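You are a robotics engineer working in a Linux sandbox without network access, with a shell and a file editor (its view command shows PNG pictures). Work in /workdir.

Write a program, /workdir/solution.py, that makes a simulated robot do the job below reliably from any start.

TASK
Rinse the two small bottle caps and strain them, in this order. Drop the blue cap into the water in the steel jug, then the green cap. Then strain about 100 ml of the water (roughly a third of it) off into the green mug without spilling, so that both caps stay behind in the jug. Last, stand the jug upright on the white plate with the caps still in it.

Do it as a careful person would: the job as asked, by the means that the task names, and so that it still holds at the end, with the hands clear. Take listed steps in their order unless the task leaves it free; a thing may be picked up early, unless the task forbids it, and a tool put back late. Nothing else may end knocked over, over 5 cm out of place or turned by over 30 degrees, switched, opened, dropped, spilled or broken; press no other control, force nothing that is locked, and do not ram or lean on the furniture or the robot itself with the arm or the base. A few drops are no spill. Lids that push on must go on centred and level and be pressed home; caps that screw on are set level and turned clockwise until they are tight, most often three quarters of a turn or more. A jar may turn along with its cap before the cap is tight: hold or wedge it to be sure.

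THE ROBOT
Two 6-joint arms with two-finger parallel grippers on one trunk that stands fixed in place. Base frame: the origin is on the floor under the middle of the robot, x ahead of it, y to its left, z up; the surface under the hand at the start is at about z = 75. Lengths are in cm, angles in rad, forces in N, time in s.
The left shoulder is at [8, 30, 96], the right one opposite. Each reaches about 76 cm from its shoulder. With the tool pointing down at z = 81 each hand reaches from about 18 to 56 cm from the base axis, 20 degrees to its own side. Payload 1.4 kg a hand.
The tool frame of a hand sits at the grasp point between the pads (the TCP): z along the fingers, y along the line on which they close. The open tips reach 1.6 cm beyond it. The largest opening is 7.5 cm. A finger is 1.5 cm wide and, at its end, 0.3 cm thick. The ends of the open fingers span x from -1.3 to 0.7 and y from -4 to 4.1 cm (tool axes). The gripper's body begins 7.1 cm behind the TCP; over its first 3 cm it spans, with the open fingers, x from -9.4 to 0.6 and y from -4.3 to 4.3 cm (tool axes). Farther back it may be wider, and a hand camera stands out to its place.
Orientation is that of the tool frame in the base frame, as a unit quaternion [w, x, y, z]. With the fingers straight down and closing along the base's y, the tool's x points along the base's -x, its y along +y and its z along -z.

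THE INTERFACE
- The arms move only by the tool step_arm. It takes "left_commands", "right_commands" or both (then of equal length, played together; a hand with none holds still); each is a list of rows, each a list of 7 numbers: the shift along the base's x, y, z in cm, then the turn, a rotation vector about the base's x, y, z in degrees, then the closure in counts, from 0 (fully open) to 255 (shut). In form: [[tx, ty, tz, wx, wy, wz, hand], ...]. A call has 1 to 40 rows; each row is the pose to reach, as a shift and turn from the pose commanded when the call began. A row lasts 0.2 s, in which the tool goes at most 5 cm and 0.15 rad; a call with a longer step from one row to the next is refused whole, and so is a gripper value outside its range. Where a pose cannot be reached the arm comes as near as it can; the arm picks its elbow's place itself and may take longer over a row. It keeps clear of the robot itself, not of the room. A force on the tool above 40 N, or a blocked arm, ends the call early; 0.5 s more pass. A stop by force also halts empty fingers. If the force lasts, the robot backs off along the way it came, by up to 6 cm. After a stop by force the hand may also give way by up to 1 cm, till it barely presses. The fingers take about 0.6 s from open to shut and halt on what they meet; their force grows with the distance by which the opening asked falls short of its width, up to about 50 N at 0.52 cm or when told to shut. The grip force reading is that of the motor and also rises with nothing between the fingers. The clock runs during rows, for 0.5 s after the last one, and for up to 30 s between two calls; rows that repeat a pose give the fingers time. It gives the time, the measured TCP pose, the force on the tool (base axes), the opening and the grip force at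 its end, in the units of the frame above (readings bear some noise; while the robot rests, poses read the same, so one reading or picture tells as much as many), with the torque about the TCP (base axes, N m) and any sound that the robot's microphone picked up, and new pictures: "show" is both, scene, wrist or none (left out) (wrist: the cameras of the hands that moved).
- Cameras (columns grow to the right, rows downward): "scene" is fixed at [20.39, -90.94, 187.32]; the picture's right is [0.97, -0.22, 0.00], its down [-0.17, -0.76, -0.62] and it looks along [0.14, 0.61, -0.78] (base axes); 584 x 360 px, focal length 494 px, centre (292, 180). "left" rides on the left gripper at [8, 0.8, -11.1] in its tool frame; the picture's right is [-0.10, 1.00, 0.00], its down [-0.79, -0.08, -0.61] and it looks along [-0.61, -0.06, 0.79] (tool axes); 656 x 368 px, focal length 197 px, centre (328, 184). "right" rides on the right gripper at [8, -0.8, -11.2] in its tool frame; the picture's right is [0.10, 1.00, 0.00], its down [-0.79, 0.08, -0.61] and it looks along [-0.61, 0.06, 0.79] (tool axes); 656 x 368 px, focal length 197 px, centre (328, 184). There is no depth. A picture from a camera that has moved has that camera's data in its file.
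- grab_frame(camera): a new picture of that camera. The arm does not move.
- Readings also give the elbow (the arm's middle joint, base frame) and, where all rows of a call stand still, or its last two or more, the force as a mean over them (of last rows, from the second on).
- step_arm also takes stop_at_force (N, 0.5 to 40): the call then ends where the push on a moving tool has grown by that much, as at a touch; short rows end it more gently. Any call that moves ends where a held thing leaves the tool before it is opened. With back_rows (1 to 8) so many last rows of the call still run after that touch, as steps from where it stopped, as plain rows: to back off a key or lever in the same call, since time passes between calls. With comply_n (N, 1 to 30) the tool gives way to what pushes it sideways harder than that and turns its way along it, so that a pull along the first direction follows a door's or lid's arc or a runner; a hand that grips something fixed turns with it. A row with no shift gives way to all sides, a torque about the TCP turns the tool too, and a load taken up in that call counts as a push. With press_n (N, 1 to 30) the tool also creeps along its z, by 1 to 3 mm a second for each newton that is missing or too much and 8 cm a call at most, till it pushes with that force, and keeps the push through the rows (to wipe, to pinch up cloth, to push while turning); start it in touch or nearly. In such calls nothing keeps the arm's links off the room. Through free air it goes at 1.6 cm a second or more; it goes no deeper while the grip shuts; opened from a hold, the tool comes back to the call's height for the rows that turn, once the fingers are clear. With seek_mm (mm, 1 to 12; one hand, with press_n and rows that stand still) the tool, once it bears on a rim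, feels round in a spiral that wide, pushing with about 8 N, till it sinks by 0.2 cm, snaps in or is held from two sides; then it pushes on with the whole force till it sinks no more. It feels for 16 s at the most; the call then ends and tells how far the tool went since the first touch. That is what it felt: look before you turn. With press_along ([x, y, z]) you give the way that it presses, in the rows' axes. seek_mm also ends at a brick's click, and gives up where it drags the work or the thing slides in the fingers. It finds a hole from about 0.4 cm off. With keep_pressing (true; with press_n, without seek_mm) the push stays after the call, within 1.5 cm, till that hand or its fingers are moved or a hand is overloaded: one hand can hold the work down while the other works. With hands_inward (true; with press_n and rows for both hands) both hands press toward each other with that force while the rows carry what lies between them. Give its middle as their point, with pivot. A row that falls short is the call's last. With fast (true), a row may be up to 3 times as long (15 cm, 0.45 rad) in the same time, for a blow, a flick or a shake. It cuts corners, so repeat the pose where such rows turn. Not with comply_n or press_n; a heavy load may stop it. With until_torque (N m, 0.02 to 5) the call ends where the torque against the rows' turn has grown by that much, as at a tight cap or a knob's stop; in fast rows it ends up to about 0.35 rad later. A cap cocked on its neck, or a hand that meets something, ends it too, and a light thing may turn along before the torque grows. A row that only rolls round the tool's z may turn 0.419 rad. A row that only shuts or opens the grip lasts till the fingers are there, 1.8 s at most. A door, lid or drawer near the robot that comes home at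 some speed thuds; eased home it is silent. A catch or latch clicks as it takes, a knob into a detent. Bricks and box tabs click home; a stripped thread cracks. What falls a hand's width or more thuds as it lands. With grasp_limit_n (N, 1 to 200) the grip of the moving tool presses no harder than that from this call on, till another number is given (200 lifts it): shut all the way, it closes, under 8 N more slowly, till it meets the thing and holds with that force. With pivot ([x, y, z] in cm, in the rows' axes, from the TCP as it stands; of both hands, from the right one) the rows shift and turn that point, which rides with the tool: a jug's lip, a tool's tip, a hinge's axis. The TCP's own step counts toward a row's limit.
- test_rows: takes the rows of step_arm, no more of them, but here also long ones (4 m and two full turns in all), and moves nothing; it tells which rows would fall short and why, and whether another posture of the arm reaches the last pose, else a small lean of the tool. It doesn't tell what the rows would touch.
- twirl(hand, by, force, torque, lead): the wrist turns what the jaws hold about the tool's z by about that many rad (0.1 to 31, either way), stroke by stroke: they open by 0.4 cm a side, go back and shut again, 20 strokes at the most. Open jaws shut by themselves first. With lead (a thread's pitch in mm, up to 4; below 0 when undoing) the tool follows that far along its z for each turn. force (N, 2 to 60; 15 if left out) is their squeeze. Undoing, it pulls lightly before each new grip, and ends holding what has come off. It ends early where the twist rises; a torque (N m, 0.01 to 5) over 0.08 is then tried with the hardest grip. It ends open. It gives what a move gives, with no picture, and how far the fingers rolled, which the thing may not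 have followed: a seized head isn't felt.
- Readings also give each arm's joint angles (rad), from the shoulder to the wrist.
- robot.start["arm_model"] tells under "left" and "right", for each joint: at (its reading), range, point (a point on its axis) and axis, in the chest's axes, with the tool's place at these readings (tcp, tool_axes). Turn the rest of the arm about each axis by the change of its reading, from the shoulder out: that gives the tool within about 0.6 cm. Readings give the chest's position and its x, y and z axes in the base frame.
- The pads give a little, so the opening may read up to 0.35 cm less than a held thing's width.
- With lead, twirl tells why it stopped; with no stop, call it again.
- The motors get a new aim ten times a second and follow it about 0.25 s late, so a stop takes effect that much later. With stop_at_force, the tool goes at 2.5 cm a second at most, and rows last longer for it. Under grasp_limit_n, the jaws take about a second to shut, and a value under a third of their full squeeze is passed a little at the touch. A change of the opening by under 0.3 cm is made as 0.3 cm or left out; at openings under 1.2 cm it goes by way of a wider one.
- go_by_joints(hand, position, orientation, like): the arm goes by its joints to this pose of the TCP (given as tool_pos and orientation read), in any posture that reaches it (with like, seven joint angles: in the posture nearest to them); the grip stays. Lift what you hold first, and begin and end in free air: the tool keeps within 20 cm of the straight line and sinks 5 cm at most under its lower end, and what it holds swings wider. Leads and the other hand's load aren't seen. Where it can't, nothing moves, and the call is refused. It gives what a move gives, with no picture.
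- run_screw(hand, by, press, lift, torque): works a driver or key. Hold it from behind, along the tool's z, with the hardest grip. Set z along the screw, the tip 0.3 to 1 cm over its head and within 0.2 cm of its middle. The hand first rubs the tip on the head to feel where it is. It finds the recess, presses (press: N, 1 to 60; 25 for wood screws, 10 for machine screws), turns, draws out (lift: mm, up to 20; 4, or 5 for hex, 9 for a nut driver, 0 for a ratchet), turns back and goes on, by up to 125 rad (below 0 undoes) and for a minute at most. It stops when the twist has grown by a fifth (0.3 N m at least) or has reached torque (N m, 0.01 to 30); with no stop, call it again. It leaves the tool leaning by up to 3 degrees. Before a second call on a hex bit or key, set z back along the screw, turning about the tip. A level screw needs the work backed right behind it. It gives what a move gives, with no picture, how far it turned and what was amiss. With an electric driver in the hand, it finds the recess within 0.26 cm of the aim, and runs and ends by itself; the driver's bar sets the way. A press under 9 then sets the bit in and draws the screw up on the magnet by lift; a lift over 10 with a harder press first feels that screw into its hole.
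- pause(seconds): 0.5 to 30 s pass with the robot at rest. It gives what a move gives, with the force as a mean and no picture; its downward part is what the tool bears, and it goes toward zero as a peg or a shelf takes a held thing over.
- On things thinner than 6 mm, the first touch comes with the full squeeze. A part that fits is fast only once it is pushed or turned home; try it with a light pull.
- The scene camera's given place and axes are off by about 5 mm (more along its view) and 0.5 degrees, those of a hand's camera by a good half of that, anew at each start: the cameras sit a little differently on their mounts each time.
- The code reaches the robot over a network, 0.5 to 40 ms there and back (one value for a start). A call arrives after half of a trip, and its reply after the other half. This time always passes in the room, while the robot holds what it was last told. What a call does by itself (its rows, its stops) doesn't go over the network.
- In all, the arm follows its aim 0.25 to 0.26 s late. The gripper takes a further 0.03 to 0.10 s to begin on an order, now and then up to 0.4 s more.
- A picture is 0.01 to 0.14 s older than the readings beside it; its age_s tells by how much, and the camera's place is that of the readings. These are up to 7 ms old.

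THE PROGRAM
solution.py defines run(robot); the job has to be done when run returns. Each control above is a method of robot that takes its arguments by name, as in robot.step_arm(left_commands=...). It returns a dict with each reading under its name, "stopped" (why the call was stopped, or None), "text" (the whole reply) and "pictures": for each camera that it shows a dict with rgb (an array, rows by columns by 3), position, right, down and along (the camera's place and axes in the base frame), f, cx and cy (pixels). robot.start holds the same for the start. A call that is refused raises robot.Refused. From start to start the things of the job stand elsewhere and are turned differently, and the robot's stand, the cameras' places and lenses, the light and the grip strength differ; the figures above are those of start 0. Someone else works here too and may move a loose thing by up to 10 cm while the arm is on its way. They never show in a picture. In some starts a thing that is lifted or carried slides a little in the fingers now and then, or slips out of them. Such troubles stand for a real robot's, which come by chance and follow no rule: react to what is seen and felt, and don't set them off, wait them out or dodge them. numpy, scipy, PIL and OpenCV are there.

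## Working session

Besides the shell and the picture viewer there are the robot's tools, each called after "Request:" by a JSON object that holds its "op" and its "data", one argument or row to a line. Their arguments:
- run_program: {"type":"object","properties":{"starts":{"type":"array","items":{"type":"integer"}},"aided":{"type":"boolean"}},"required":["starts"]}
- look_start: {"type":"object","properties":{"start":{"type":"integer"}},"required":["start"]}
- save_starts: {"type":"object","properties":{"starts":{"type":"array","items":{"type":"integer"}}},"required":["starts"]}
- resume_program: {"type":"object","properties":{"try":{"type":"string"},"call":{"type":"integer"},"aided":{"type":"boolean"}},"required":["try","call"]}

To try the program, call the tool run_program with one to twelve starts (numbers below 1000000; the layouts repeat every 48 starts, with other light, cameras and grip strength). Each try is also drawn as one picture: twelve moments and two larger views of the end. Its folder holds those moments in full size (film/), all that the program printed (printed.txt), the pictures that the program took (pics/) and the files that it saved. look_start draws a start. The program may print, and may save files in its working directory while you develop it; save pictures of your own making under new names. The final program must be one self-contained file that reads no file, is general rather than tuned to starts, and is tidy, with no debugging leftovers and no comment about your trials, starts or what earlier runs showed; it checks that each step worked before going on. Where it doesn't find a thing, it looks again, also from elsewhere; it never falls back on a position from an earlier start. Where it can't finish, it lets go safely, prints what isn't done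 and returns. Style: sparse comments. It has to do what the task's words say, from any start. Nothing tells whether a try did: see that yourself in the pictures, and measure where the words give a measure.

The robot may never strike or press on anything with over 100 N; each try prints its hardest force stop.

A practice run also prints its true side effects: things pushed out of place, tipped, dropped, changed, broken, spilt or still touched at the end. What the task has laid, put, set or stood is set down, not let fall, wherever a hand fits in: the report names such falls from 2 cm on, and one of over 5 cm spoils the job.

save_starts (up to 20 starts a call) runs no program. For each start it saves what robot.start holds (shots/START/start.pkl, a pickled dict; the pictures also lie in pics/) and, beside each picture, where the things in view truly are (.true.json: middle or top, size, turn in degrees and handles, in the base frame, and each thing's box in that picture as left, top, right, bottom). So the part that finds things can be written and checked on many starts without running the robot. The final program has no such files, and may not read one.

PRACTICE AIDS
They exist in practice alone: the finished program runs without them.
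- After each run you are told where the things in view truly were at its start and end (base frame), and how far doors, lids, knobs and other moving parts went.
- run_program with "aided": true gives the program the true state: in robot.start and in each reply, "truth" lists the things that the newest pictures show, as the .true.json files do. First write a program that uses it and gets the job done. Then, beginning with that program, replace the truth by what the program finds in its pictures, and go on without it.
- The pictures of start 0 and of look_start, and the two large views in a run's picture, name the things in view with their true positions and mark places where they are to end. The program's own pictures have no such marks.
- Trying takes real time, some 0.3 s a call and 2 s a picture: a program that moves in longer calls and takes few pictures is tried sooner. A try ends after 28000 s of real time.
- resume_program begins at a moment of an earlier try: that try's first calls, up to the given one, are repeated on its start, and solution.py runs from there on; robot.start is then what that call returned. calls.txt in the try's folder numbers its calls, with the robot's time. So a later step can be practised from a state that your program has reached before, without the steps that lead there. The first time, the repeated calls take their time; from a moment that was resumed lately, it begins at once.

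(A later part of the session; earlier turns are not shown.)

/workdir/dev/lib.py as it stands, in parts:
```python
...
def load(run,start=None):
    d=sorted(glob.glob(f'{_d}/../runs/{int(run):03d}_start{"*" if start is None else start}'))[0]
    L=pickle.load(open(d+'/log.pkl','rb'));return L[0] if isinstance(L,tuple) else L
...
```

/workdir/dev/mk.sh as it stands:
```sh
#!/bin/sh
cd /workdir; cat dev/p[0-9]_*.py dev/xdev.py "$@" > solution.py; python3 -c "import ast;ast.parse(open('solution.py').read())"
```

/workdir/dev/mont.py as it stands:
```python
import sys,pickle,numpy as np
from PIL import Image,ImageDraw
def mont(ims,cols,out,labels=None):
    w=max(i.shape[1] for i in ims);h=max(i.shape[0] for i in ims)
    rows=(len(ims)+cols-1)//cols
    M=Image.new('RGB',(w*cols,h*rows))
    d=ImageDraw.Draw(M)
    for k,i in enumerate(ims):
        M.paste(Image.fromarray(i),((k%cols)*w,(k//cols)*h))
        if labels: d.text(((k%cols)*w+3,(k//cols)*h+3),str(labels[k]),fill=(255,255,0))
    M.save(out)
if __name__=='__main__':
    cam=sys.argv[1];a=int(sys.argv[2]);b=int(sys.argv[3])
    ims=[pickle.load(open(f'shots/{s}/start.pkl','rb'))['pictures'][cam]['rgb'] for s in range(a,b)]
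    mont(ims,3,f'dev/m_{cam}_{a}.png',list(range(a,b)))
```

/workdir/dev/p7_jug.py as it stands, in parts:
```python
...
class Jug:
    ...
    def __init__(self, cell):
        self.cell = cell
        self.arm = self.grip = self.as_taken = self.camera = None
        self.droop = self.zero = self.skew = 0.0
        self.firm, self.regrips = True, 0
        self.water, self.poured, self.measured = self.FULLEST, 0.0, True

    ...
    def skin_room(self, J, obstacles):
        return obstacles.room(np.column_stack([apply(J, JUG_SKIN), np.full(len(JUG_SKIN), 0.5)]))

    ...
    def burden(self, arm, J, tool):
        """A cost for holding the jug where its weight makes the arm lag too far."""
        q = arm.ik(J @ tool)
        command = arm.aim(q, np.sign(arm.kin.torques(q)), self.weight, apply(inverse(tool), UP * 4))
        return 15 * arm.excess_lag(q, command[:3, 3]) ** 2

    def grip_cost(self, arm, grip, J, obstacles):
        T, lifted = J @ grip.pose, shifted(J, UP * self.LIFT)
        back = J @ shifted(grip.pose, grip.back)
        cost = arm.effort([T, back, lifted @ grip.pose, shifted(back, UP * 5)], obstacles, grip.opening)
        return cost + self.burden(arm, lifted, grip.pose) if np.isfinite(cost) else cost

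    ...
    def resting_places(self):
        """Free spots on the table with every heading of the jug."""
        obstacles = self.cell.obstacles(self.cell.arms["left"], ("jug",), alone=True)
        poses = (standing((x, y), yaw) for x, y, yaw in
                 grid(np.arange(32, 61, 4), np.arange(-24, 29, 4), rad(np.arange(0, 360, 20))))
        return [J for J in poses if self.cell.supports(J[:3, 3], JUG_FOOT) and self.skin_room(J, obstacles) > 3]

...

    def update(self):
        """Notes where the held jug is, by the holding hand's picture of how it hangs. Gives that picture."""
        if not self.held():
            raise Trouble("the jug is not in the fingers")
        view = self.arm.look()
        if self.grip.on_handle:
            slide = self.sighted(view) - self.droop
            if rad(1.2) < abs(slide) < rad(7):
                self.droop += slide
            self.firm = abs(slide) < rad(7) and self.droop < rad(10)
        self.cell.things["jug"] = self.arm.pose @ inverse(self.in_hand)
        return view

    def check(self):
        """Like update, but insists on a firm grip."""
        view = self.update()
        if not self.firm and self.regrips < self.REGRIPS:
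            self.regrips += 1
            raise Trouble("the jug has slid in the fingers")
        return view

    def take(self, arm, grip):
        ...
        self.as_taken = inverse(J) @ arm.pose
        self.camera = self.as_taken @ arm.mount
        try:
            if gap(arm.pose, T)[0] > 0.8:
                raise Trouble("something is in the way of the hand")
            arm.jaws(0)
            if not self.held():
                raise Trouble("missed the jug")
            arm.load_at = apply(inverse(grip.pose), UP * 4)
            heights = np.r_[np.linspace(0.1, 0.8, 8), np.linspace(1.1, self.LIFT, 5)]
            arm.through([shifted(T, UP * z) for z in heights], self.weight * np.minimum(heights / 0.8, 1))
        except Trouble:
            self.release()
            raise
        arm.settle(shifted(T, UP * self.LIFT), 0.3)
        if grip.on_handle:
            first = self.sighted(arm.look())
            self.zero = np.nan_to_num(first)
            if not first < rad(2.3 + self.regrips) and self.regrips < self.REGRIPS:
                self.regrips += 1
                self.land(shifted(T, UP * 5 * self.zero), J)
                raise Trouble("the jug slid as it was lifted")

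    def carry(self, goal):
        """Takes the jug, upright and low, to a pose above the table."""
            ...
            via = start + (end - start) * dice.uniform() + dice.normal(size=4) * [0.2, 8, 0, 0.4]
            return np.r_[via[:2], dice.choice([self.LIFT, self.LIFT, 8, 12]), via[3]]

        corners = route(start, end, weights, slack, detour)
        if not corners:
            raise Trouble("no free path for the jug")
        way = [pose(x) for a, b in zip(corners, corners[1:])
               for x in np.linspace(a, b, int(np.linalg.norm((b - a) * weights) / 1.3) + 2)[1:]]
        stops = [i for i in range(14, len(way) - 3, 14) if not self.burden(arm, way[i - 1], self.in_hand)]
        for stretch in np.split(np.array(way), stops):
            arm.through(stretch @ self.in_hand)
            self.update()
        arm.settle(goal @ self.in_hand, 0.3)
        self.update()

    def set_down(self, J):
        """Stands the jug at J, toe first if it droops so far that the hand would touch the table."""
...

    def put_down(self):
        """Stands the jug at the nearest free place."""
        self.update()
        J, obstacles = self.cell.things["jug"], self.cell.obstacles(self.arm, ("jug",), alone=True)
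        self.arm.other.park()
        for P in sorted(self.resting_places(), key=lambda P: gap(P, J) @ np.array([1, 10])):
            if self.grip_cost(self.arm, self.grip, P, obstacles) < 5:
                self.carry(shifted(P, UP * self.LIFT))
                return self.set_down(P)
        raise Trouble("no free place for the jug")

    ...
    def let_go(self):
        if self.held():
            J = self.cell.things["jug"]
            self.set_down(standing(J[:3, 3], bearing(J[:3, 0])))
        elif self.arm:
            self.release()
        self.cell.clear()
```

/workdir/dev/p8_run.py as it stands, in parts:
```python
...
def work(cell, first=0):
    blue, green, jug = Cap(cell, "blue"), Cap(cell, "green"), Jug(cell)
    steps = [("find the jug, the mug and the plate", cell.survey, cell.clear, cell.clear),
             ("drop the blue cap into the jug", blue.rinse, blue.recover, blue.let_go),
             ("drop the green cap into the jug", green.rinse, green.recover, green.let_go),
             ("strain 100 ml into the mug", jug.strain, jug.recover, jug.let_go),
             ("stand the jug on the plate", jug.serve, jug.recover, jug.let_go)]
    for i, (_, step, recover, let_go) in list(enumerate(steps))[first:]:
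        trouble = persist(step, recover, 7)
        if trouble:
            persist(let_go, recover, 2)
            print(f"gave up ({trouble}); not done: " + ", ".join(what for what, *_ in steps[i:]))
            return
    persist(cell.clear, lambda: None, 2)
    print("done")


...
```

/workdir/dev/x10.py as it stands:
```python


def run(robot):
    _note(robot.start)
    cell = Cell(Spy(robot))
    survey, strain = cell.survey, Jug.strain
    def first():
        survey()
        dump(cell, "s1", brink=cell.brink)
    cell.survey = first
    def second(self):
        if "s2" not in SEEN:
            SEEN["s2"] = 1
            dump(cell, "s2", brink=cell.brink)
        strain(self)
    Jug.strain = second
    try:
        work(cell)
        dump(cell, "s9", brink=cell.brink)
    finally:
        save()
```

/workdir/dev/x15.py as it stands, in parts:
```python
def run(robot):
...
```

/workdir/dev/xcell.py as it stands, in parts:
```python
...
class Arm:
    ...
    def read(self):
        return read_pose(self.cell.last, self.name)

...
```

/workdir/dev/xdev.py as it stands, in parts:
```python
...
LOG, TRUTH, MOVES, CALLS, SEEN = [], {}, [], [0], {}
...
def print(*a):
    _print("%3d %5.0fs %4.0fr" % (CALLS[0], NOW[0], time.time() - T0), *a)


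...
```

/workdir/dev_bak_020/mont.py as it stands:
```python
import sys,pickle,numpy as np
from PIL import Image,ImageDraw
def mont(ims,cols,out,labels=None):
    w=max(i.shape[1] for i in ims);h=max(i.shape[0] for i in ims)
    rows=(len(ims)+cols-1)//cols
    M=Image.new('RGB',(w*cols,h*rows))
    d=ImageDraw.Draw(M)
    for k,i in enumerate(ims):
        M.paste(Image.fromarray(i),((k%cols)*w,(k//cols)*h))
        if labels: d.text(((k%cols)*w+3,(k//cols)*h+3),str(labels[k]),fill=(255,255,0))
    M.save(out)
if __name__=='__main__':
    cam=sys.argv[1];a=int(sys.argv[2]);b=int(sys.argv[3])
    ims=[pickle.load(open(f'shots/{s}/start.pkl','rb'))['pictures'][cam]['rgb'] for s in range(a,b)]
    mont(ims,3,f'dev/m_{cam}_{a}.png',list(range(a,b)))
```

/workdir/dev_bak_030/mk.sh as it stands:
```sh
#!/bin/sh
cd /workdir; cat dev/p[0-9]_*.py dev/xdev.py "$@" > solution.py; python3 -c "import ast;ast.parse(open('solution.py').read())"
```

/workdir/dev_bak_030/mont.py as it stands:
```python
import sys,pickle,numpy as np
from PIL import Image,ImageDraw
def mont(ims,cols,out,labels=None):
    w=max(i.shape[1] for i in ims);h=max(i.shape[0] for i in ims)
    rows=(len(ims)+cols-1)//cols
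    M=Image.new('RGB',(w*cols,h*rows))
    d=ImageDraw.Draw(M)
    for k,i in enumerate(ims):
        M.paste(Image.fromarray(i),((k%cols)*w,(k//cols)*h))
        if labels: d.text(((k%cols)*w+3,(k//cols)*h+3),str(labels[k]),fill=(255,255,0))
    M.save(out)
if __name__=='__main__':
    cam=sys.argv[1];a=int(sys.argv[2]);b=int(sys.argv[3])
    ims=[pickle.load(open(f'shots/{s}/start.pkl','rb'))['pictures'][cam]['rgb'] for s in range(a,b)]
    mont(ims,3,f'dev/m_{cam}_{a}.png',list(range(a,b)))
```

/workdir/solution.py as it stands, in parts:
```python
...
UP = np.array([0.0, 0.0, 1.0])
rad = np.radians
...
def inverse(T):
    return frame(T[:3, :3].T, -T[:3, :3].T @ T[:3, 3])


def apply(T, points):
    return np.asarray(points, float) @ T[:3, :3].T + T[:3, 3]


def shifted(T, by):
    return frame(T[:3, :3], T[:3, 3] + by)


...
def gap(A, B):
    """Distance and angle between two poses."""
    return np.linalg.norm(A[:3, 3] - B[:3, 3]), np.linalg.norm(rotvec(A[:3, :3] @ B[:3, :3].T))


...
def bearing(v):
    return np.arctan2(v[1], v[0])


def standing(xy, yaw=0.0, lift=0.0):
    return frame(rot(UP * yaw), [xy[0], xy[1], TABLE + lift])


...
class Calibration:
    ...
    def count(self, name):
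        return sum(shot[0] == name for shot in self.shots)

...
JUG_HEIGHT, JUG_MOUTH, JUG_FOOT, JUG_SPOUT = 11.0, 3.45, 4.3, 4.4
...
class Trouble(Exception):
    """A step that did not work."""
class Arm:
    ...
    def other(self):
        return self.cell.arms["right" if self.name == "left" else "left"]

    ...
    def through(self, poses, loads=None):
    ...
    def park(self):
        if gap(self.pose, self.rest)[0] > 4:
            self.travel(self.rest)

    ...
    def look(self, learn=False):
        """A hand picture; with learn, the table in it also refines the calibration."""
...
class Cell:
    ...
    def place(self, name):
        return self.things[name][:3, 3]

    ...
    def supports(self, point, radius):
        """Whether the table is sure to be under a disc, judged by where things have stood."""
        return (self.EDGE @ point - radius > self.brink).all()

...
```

```bash
cd /workdir && cat dev/lib.py | head -60; cat > dev/t87.py <<'E'
import pickle, glob, numpy as np, sys
for d in sorted(glob.glob("runs/02[16]_start*")):
    try: LOG, MOVES = pickle.load(open(d + "/log.pkl", "rb"))
    except Exception as e: print(d, e); continue
    out = []
    for i, L in enumerate(LOG):
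        for n in L["notes"]:
            if n[0] == "droop":
                out.append("%.2f/%s" % (L["widths"][L["tag"]], "nan" if np.isnan(n[3]) else "%.0f" % np.degrees(n[3])))
    print(d, " ".join(out))
E
python dev/t87.py
```

```text
import glob,os,pickle,json,sys,time
_d=os.path.dirname(os.path.abspath(__file__))
for _f in sorted(glob.glob(_d+'/p[0-9]_*.py')): exec(compile(open(_f).read(),_f,'exec'),globals())
np.set_printoptions(precision=2,suppress=True,linewidth=170)
sys.path.insert(0,_d)
from mont import mont
def pose_of(reply, hand):
    w, x, y, z = reply[hand + "_orientation"]
    return frame(Rotation.from_quat([x, y, z, w]).as_matrix(), reply[hand + "_tool_pos"])
def shot(s):
    d=pickle.load(open(f'{_d}/../shots/{s}/start.pkl','rb'));T={}
    for c in ['scene','right','left']:
        for t in json.load(open(f'{_d}/../shots/{s}/pics/000_{c}.true.json'))['things']:
            n={3.2:'blue',2.7:'green',11.6:'mug',12.5:'jug',20.0:'plate'}[t['size'][0]];T[n]=t
    return d,T
def kins(S): return {h:Kinematics(S['arm_model'][h],np.array(S['chest position'])) for h in('left','right')}
from PIL import Image
def pics(run):
    d=glob.glob(f'{_d}/../runs/{int(run):03d}_*')[0];out=[]
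    for f in sorted(glob.glob(d+'/pics/*.png')):
        p=json.load(open(f[:-4]+'.json'));p['rgb']=np.array(Image.open(f).convert('RGB'));n,c=os.path.basename(f)[:-4].split('_');out.append((int(n),c,p))
    return out
def mkview(t):
    v=View.__new__(View);v.rgb=t[0].astype(np.float32);v.pose,v.f,v.centre,v.free=t[1:5];v.hand=t[5];v.truth=t[6] if len(t)>6 else None;v.cache={};return v
def load(run,start=None):
    d=sorted(glob.glob(f'{_d}/../runs/{int(run):03d}_start{"*" if start is None else start}'))[0]
    L=pickle.load(open(d+'/log.pkl','rb'));return L[0] if isinstance(L,tuple) else L
def view(e):
    v=View.__new__(View);v.rgb=(cv2.imdecode(e['jpg'],1) if 'jpg' in e else e['rgb']).astype(np.float32);v.pose,v.f,v.centre=e['pose'],e['f'],e['centre']
    v.free=e['free'] if e['free'].ndim==2 else np.unpackbits(e['free'])[:v.rgb.shape[0]*v.rgb.shape[1]].reshape(v.rgb.shape[:2]);v.cache={};return v
def crop(v,p,half=60,s=4,g=1.6,marks=()):
    u=v.pixels(p);im=cv2.getRectSubPix(v.rgb,(2*half,2*half),tuple(map(float,u)))
    im=np.clip(cv2.resize(im,None,fx=s,fy=s,interpolation=cv2.INTER_CUBIC)*g,0,255).astype(np.uint8)
    for P,c in marks:
        for x in (v.pixels(P)-u+half)*s-0.5: cv2.circle(im,tuple(int(a) for a in np.clip(x,-9,9999)),1,c,-1)
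    return im
runs/021_start0 
runs/021_start13 1.20/1 1.20/1 1.20/1 1.20/1 1.20/1 1.23/-1 1.23/-1 1.23/-1 1.23/-1 1.23/-1 1.23/-1 1.23/-1 1.23/-1 1.23/-2 1.23/-1 1.23/-1 1.23/-1 1.23/-1 1.23/-1 1.23/-1 1.23/-1 1.23/-1 1.23/-2 1.23/-2 1.23/-1 1.23/-1 1.23/-1 1.23/-1 1.23/-1 1.23/-1 1.20/-0 1.20/-0 1.20/-1 1.20/-1 1.20/-1 1.20/0
runs/021_start20 1.24/0 1.24/0 1.24/0 1.24/1 1.24/1 1.24/1 1.24/0 1.24/0 1.24/0 1.24/0 1.24/0 1.24/2 1.24/2 1.24/2 1.24/2 1.24/3 1.24/2 1.24/0 1.24/0 1.24/2 1.24/1 1.24/1 1.24/1 1.24/0 1.24/0 1.24/0 1.24/0 1.24/3 1.24/4 1.24/4 1.24/4 1.24/5 1.24/5 1.24/5 1.24/5 1.19/1 1.19/1 1.19/1 1.19/1 1.19/2 1.24/-3 1.24/-3 1.24/-2 1.24/-1 1.24/-1 1.24/12
runs/021_start3 1.25/2 1.25/2 1.25/2 1.25/2 1.25/3 1.25/2 1.25/2 1.25/2 1.25/2 1.25/2 1.25/2 1.25/2 1.25/2 1.25/2 1.25/2 1.25/2 1.25/3 1.19/-0 1.19/-0 1.19/-0 1.19/-0 1.19/-0 1.19/-0 1.19/-0 1.19/-0 1.19/-0 1.19/-0 1.19/-0 1.19/-0 1.19/-0 1.19/-0 1.19/-0 1.19/-0 1.19/1 1.19/1 1.19/1 1.19/1 1.19/1 1.19/1
runs/021_start30 1.22/0 1.22/-0 1.22/0 1.22/0 1.22/0 1.24/-0 1.24/-0 1.24/-0 1.24/-0 1.24/0 1.24/0 1.24/0 1.24/0 1.24/0 1.24/0 1.24/-0 1.24/-0 1.24/-0 1.24/-0 1.24/-0 1.24/1 1.24/1 1.24/1 1.24/-0 1.24/-0 1.24/-0 1.24/-0 1.21/-1 1.21/-1 1.21/-1 1.21/-1 1.21/-1 1.21/-1 1.21/-1 1.21/-1 1.21/-1 1.21/-1 1.21/-1 1.21/-1 1.21/-1 1.21/-1 1.21/-1 1.21/-1 1.21/-1 1.24/1 1.24/0 1.24/0 1.24/0 1.24/0Traceback (most recent call last):
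  File "/workdir/dev/t87.py", line 9, in <module>
    out.append("%.2f/%s" % (L["widths"][L["tag"]], "nan" if np.isnan(n[3]) else "%.0f" % np.degrees(n[3])))
                                                            ~~~~~~~~^^^^^^
TypeError: ufunc 'isnan' not supported for the input types, and the inputs could not be safely coerced to any supported types according to the casting rule ''safe''
```

```bash
cd /workdir && sed -i 's/"nan" if np.isnan(n\[3\])/"nan" if n[3] is None or np.isnan(n[3])/; s/02\[16\]_start\*/02[1-6]_start*/' dev/t87.py && python - <<'E'
import re,subprocess
out=subprocess.run(["python","dev/t87.py"],capture_output=True,text=True)
for line in out.stdout.splitlines():
    w=line.split(); res=[]; 
    for x in w[1:]:
        if res and res[-1][0]==x: res[-1][1]+=1
        else: res.append([x,1])
    print(w[0][5:], " ".join(a+("x%d"%n if n>1 else "") for a,n in res)[:420])
print(out.stderr[-300:])
E
```

```text
021_start0 
021_start13 1.20/1x5 1.23/-1x8 1.23/-2 1.23/-1x8 1.23/-2x2 1.23/-1x6 1.20/-0x2 1.20/-1x3 1.20/0
021_start20 1.24/0x3 1.24/1x3 1.24/0x5 1.24/2x4 1.24/3 1.24/2 1.24/0x2 1.24/2 1.24/1x3 1.24/0x4 1.24/3 1.24/4x3 1.24/5x4 1.19/1x4 1.19/2 1.24/-3x2 1.24/-2 1.24/-1x2 1.24/12
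021_start3 1.25/2x4 1.25/3 1.25/2x11 1.25/3 1.19/-0x16 1.19/1x6
021_start30 1.22/0 1.22/-0 1.22/0x3 1.24/-0x4 1.24/0x6 1.24/-0x5 1.24/1x3 1.24/-0x4 1.21/-1x17 1.24/1 1.24/0x4
021_start31 1.25/-1x2 1.44/nanx28 1.40/nan 1.44/nanx2 1.40/nan 1.44/nanx2 1.40/nanx7 1.44/nanx2 1.40/nan
021_start7 1.38/nanx9 1.36/nanx8 1.20/-0x2 1.20/0x3 1.20/-0 1.20/0x5 1.20/-0x2 1.21/3x6
021_start8 1.26/-1x22 1.26/-0 1.26/-1x4
022_start30 
023_start31 
024_start31 1.25/1x27 1.25/-2 1.25/-1 1.25/-2 1.25/-1 1.25/-2x2
025_start31 
026_start0 1.22/0x3 1.22/1x7 1.25/5 1.25/7x3 1.27/12x2 1.22/4 1.22/-0x3 1.22/0x2 1.22/1x3 1.20/0x2 1.25/1x6 1.25/3x2 1.25/2x2
026_start1 1.38/nan 1.43/nan 1.21/-1x2 1.48/nanx10 1.20/-1x2 1.20/-0x4 1.20/0x2 1.20/-0x2 1.20/0 1.20/-0x7 1.20/0 1.20/-0x7
026_start12 1.24/-1x6 1.24/-2x2 1.24/-1x2 1.24/-2 1.24/-1x3 1.24/-2x2 1.24/-1x2 1.24/-2 1.24/-1x5 1.20/-1 1.20/-2 1.20/-1x3
026_start17 1.22/-1x3 1.22/-0 1.22/-1x15 1.22/-0x8
026_start23 
026_start26 1.22/-2x28
026_start33 1.21/1x11 1.27/3 1.27/4x15 1.27/5x3
026_start7 1.23/-1x9 1.22/-1x3 1.23/-1x2 1.22/-1x11
```

```bash
cd /workdir && rm -rf dev_bak_031 && mkdir dev_bak_031 && cp dev/*.py dev_bak_031/ && python - <<'E'
p='dev/p7_jug.py'; s=open(p).read()
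def rep(a,b):
    global s
    assert s.count(a)==1,(a,s.count(a))
    s=s.replace(a,b)
rep('''        self.droop = self.zero = self.skew = 0.0
''','''        self.pinch = self.droop = self.zero = self.skew = 0.0
''')
rep('''    def update(self):
''','''    def judge(self, looks_firm):
        """A wider opening is a sure sign that the handle has slid; pictures are believed only so often."""
        if self.arm.width > self.pinch + 0.1:
            self.firm = False
        elif self.firm and not looks_firm and self.regrips < self.REGRIPS:
            self.firm, self.regrips = False, self.regrips + 1

    def update(self):
''')
rep('''            self.firm = abs(slide) < rad(7) and self.droop < rad(10)
''','''            self.judge(abs(slide) < rad(7) and self.droop < rad(10))
''')
rep('''        if not self.firm and self.regrips < self.REGRIPS:
            self.regrips += 1
            raise Trouble("the jug has slid in the fingers")
''','''        if not self.firm:
            raise Trouble("the jug has slid in the fingers")
''')
rep('''            arm.load_at = apply(inverse(grip.pose), UP * 4)
            heights''','''            self.pinch, arm.load_at = arm.width, apply(inverse(grip.pose), UP * 4)
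            heights''')
rep('''            if not first < rad(2.3 + self.regrips) and self.regrips < self.REGRIPS:
                self.regrips += 1
                self.land''','''            self.judge(first < rad(2.3 + self.regrips))
            if not self.firm:
                self.land''')
rep('''        self.update()
        if gap(self.cell.things["jug"], goal)''','''        look = self.check if self.firm else self.update
        look()
        if gap(self.cell.things["jug"], goal)''')
rep('''        stops = [i for i in range(14, len(way) - 3, 14) if not self.burden(arm, way[i - 1], self.in_hand)]
        for stretch in np.split(np.array(way), stops):
            arm.through(stretch @ self.in_hand)
            self.update()
        arm.settle''','''        stops = [i for i in range(9, len(way) - 3, 9) if not self.burden(arm, way[i - 1], self.in_hand)]
        *stretches, last = np.split(np.array(way), stops)
        for stretch in stretches:
            arm.through(stretch @ self.in_hand)
            look()
        arm.through(last @ self.in_hand)
        arm.settle''')
rep('''        """Stands the jug at the nearest free place."""
        self.update()
        J, obstacles = self.cell.things["jug"], self.cell.obstacles(self.arm, ("jug",), alone=True)
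        self.arm.other.park()
        for P in sorted(self.resting_places(), key=lambda P: gap(P, J) @ np.array([1, 10])):
            if self.grip_cost(self.arm, self.grip, P, obstacles) < 5:
                self.carry(shifted(P, UP * self.LIFT))
                return self.set_down(P)
''','''        """Stands the jug at the nearest free place. One that has slid hangs lower, and stays where it is if it can."""
        cell, arm = self.cell, self.arm
        self.update()
        arm.other.park()
        here, obstacles = self.beneath(), cell.obstacles(arm, ("jug",))
        lift = self.LIFT
        if not self.firm:
            if (self.skin_room(here, obstacles) > 0.5 and cell.supports(here[:3, 3], JUG_FOOT)
                    and np.isfinite(self.grip_cost(arm, self.grip, here, obstacles))):
                return self.set_down(here)
            arm.line(shifted(arm.pose, UP * 2.5), 0.5)
            lift += 2.5
        for P in sorted(self.resting_places(), key=lambda P: gap(P, here) @ np.array([1, 10])):
            if self.grip_cost(arm, self.grip, P, obstacles) < 5:
                self.carry(shifted(P, UP * lift))
                return self.set_down(P)
''')
rep('''    def put_down(self):
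''','''    def beneath(self):
        J = self.cell.things["jug"]
        return standing(J[:3, 3], bearing(J[:3, 0]))

    def put_down(self):
''')
rep('''            J = self.cell.things["jug"]
            self.set_down(standing(J[:3, 3], bearing(J[:3, 0])))
''','''            self.set_down(self.beneath())
''')
open(p,'w').write(s)
E
sed -i 's/persist(step, recover, 7)/persist(step, recover, 9)/' dev/p8_run.py; dev/mk.sh dev/x10.py; python -c "import ast;ast.parse(open('solution.py').read())"
```

```text
(no output)
```

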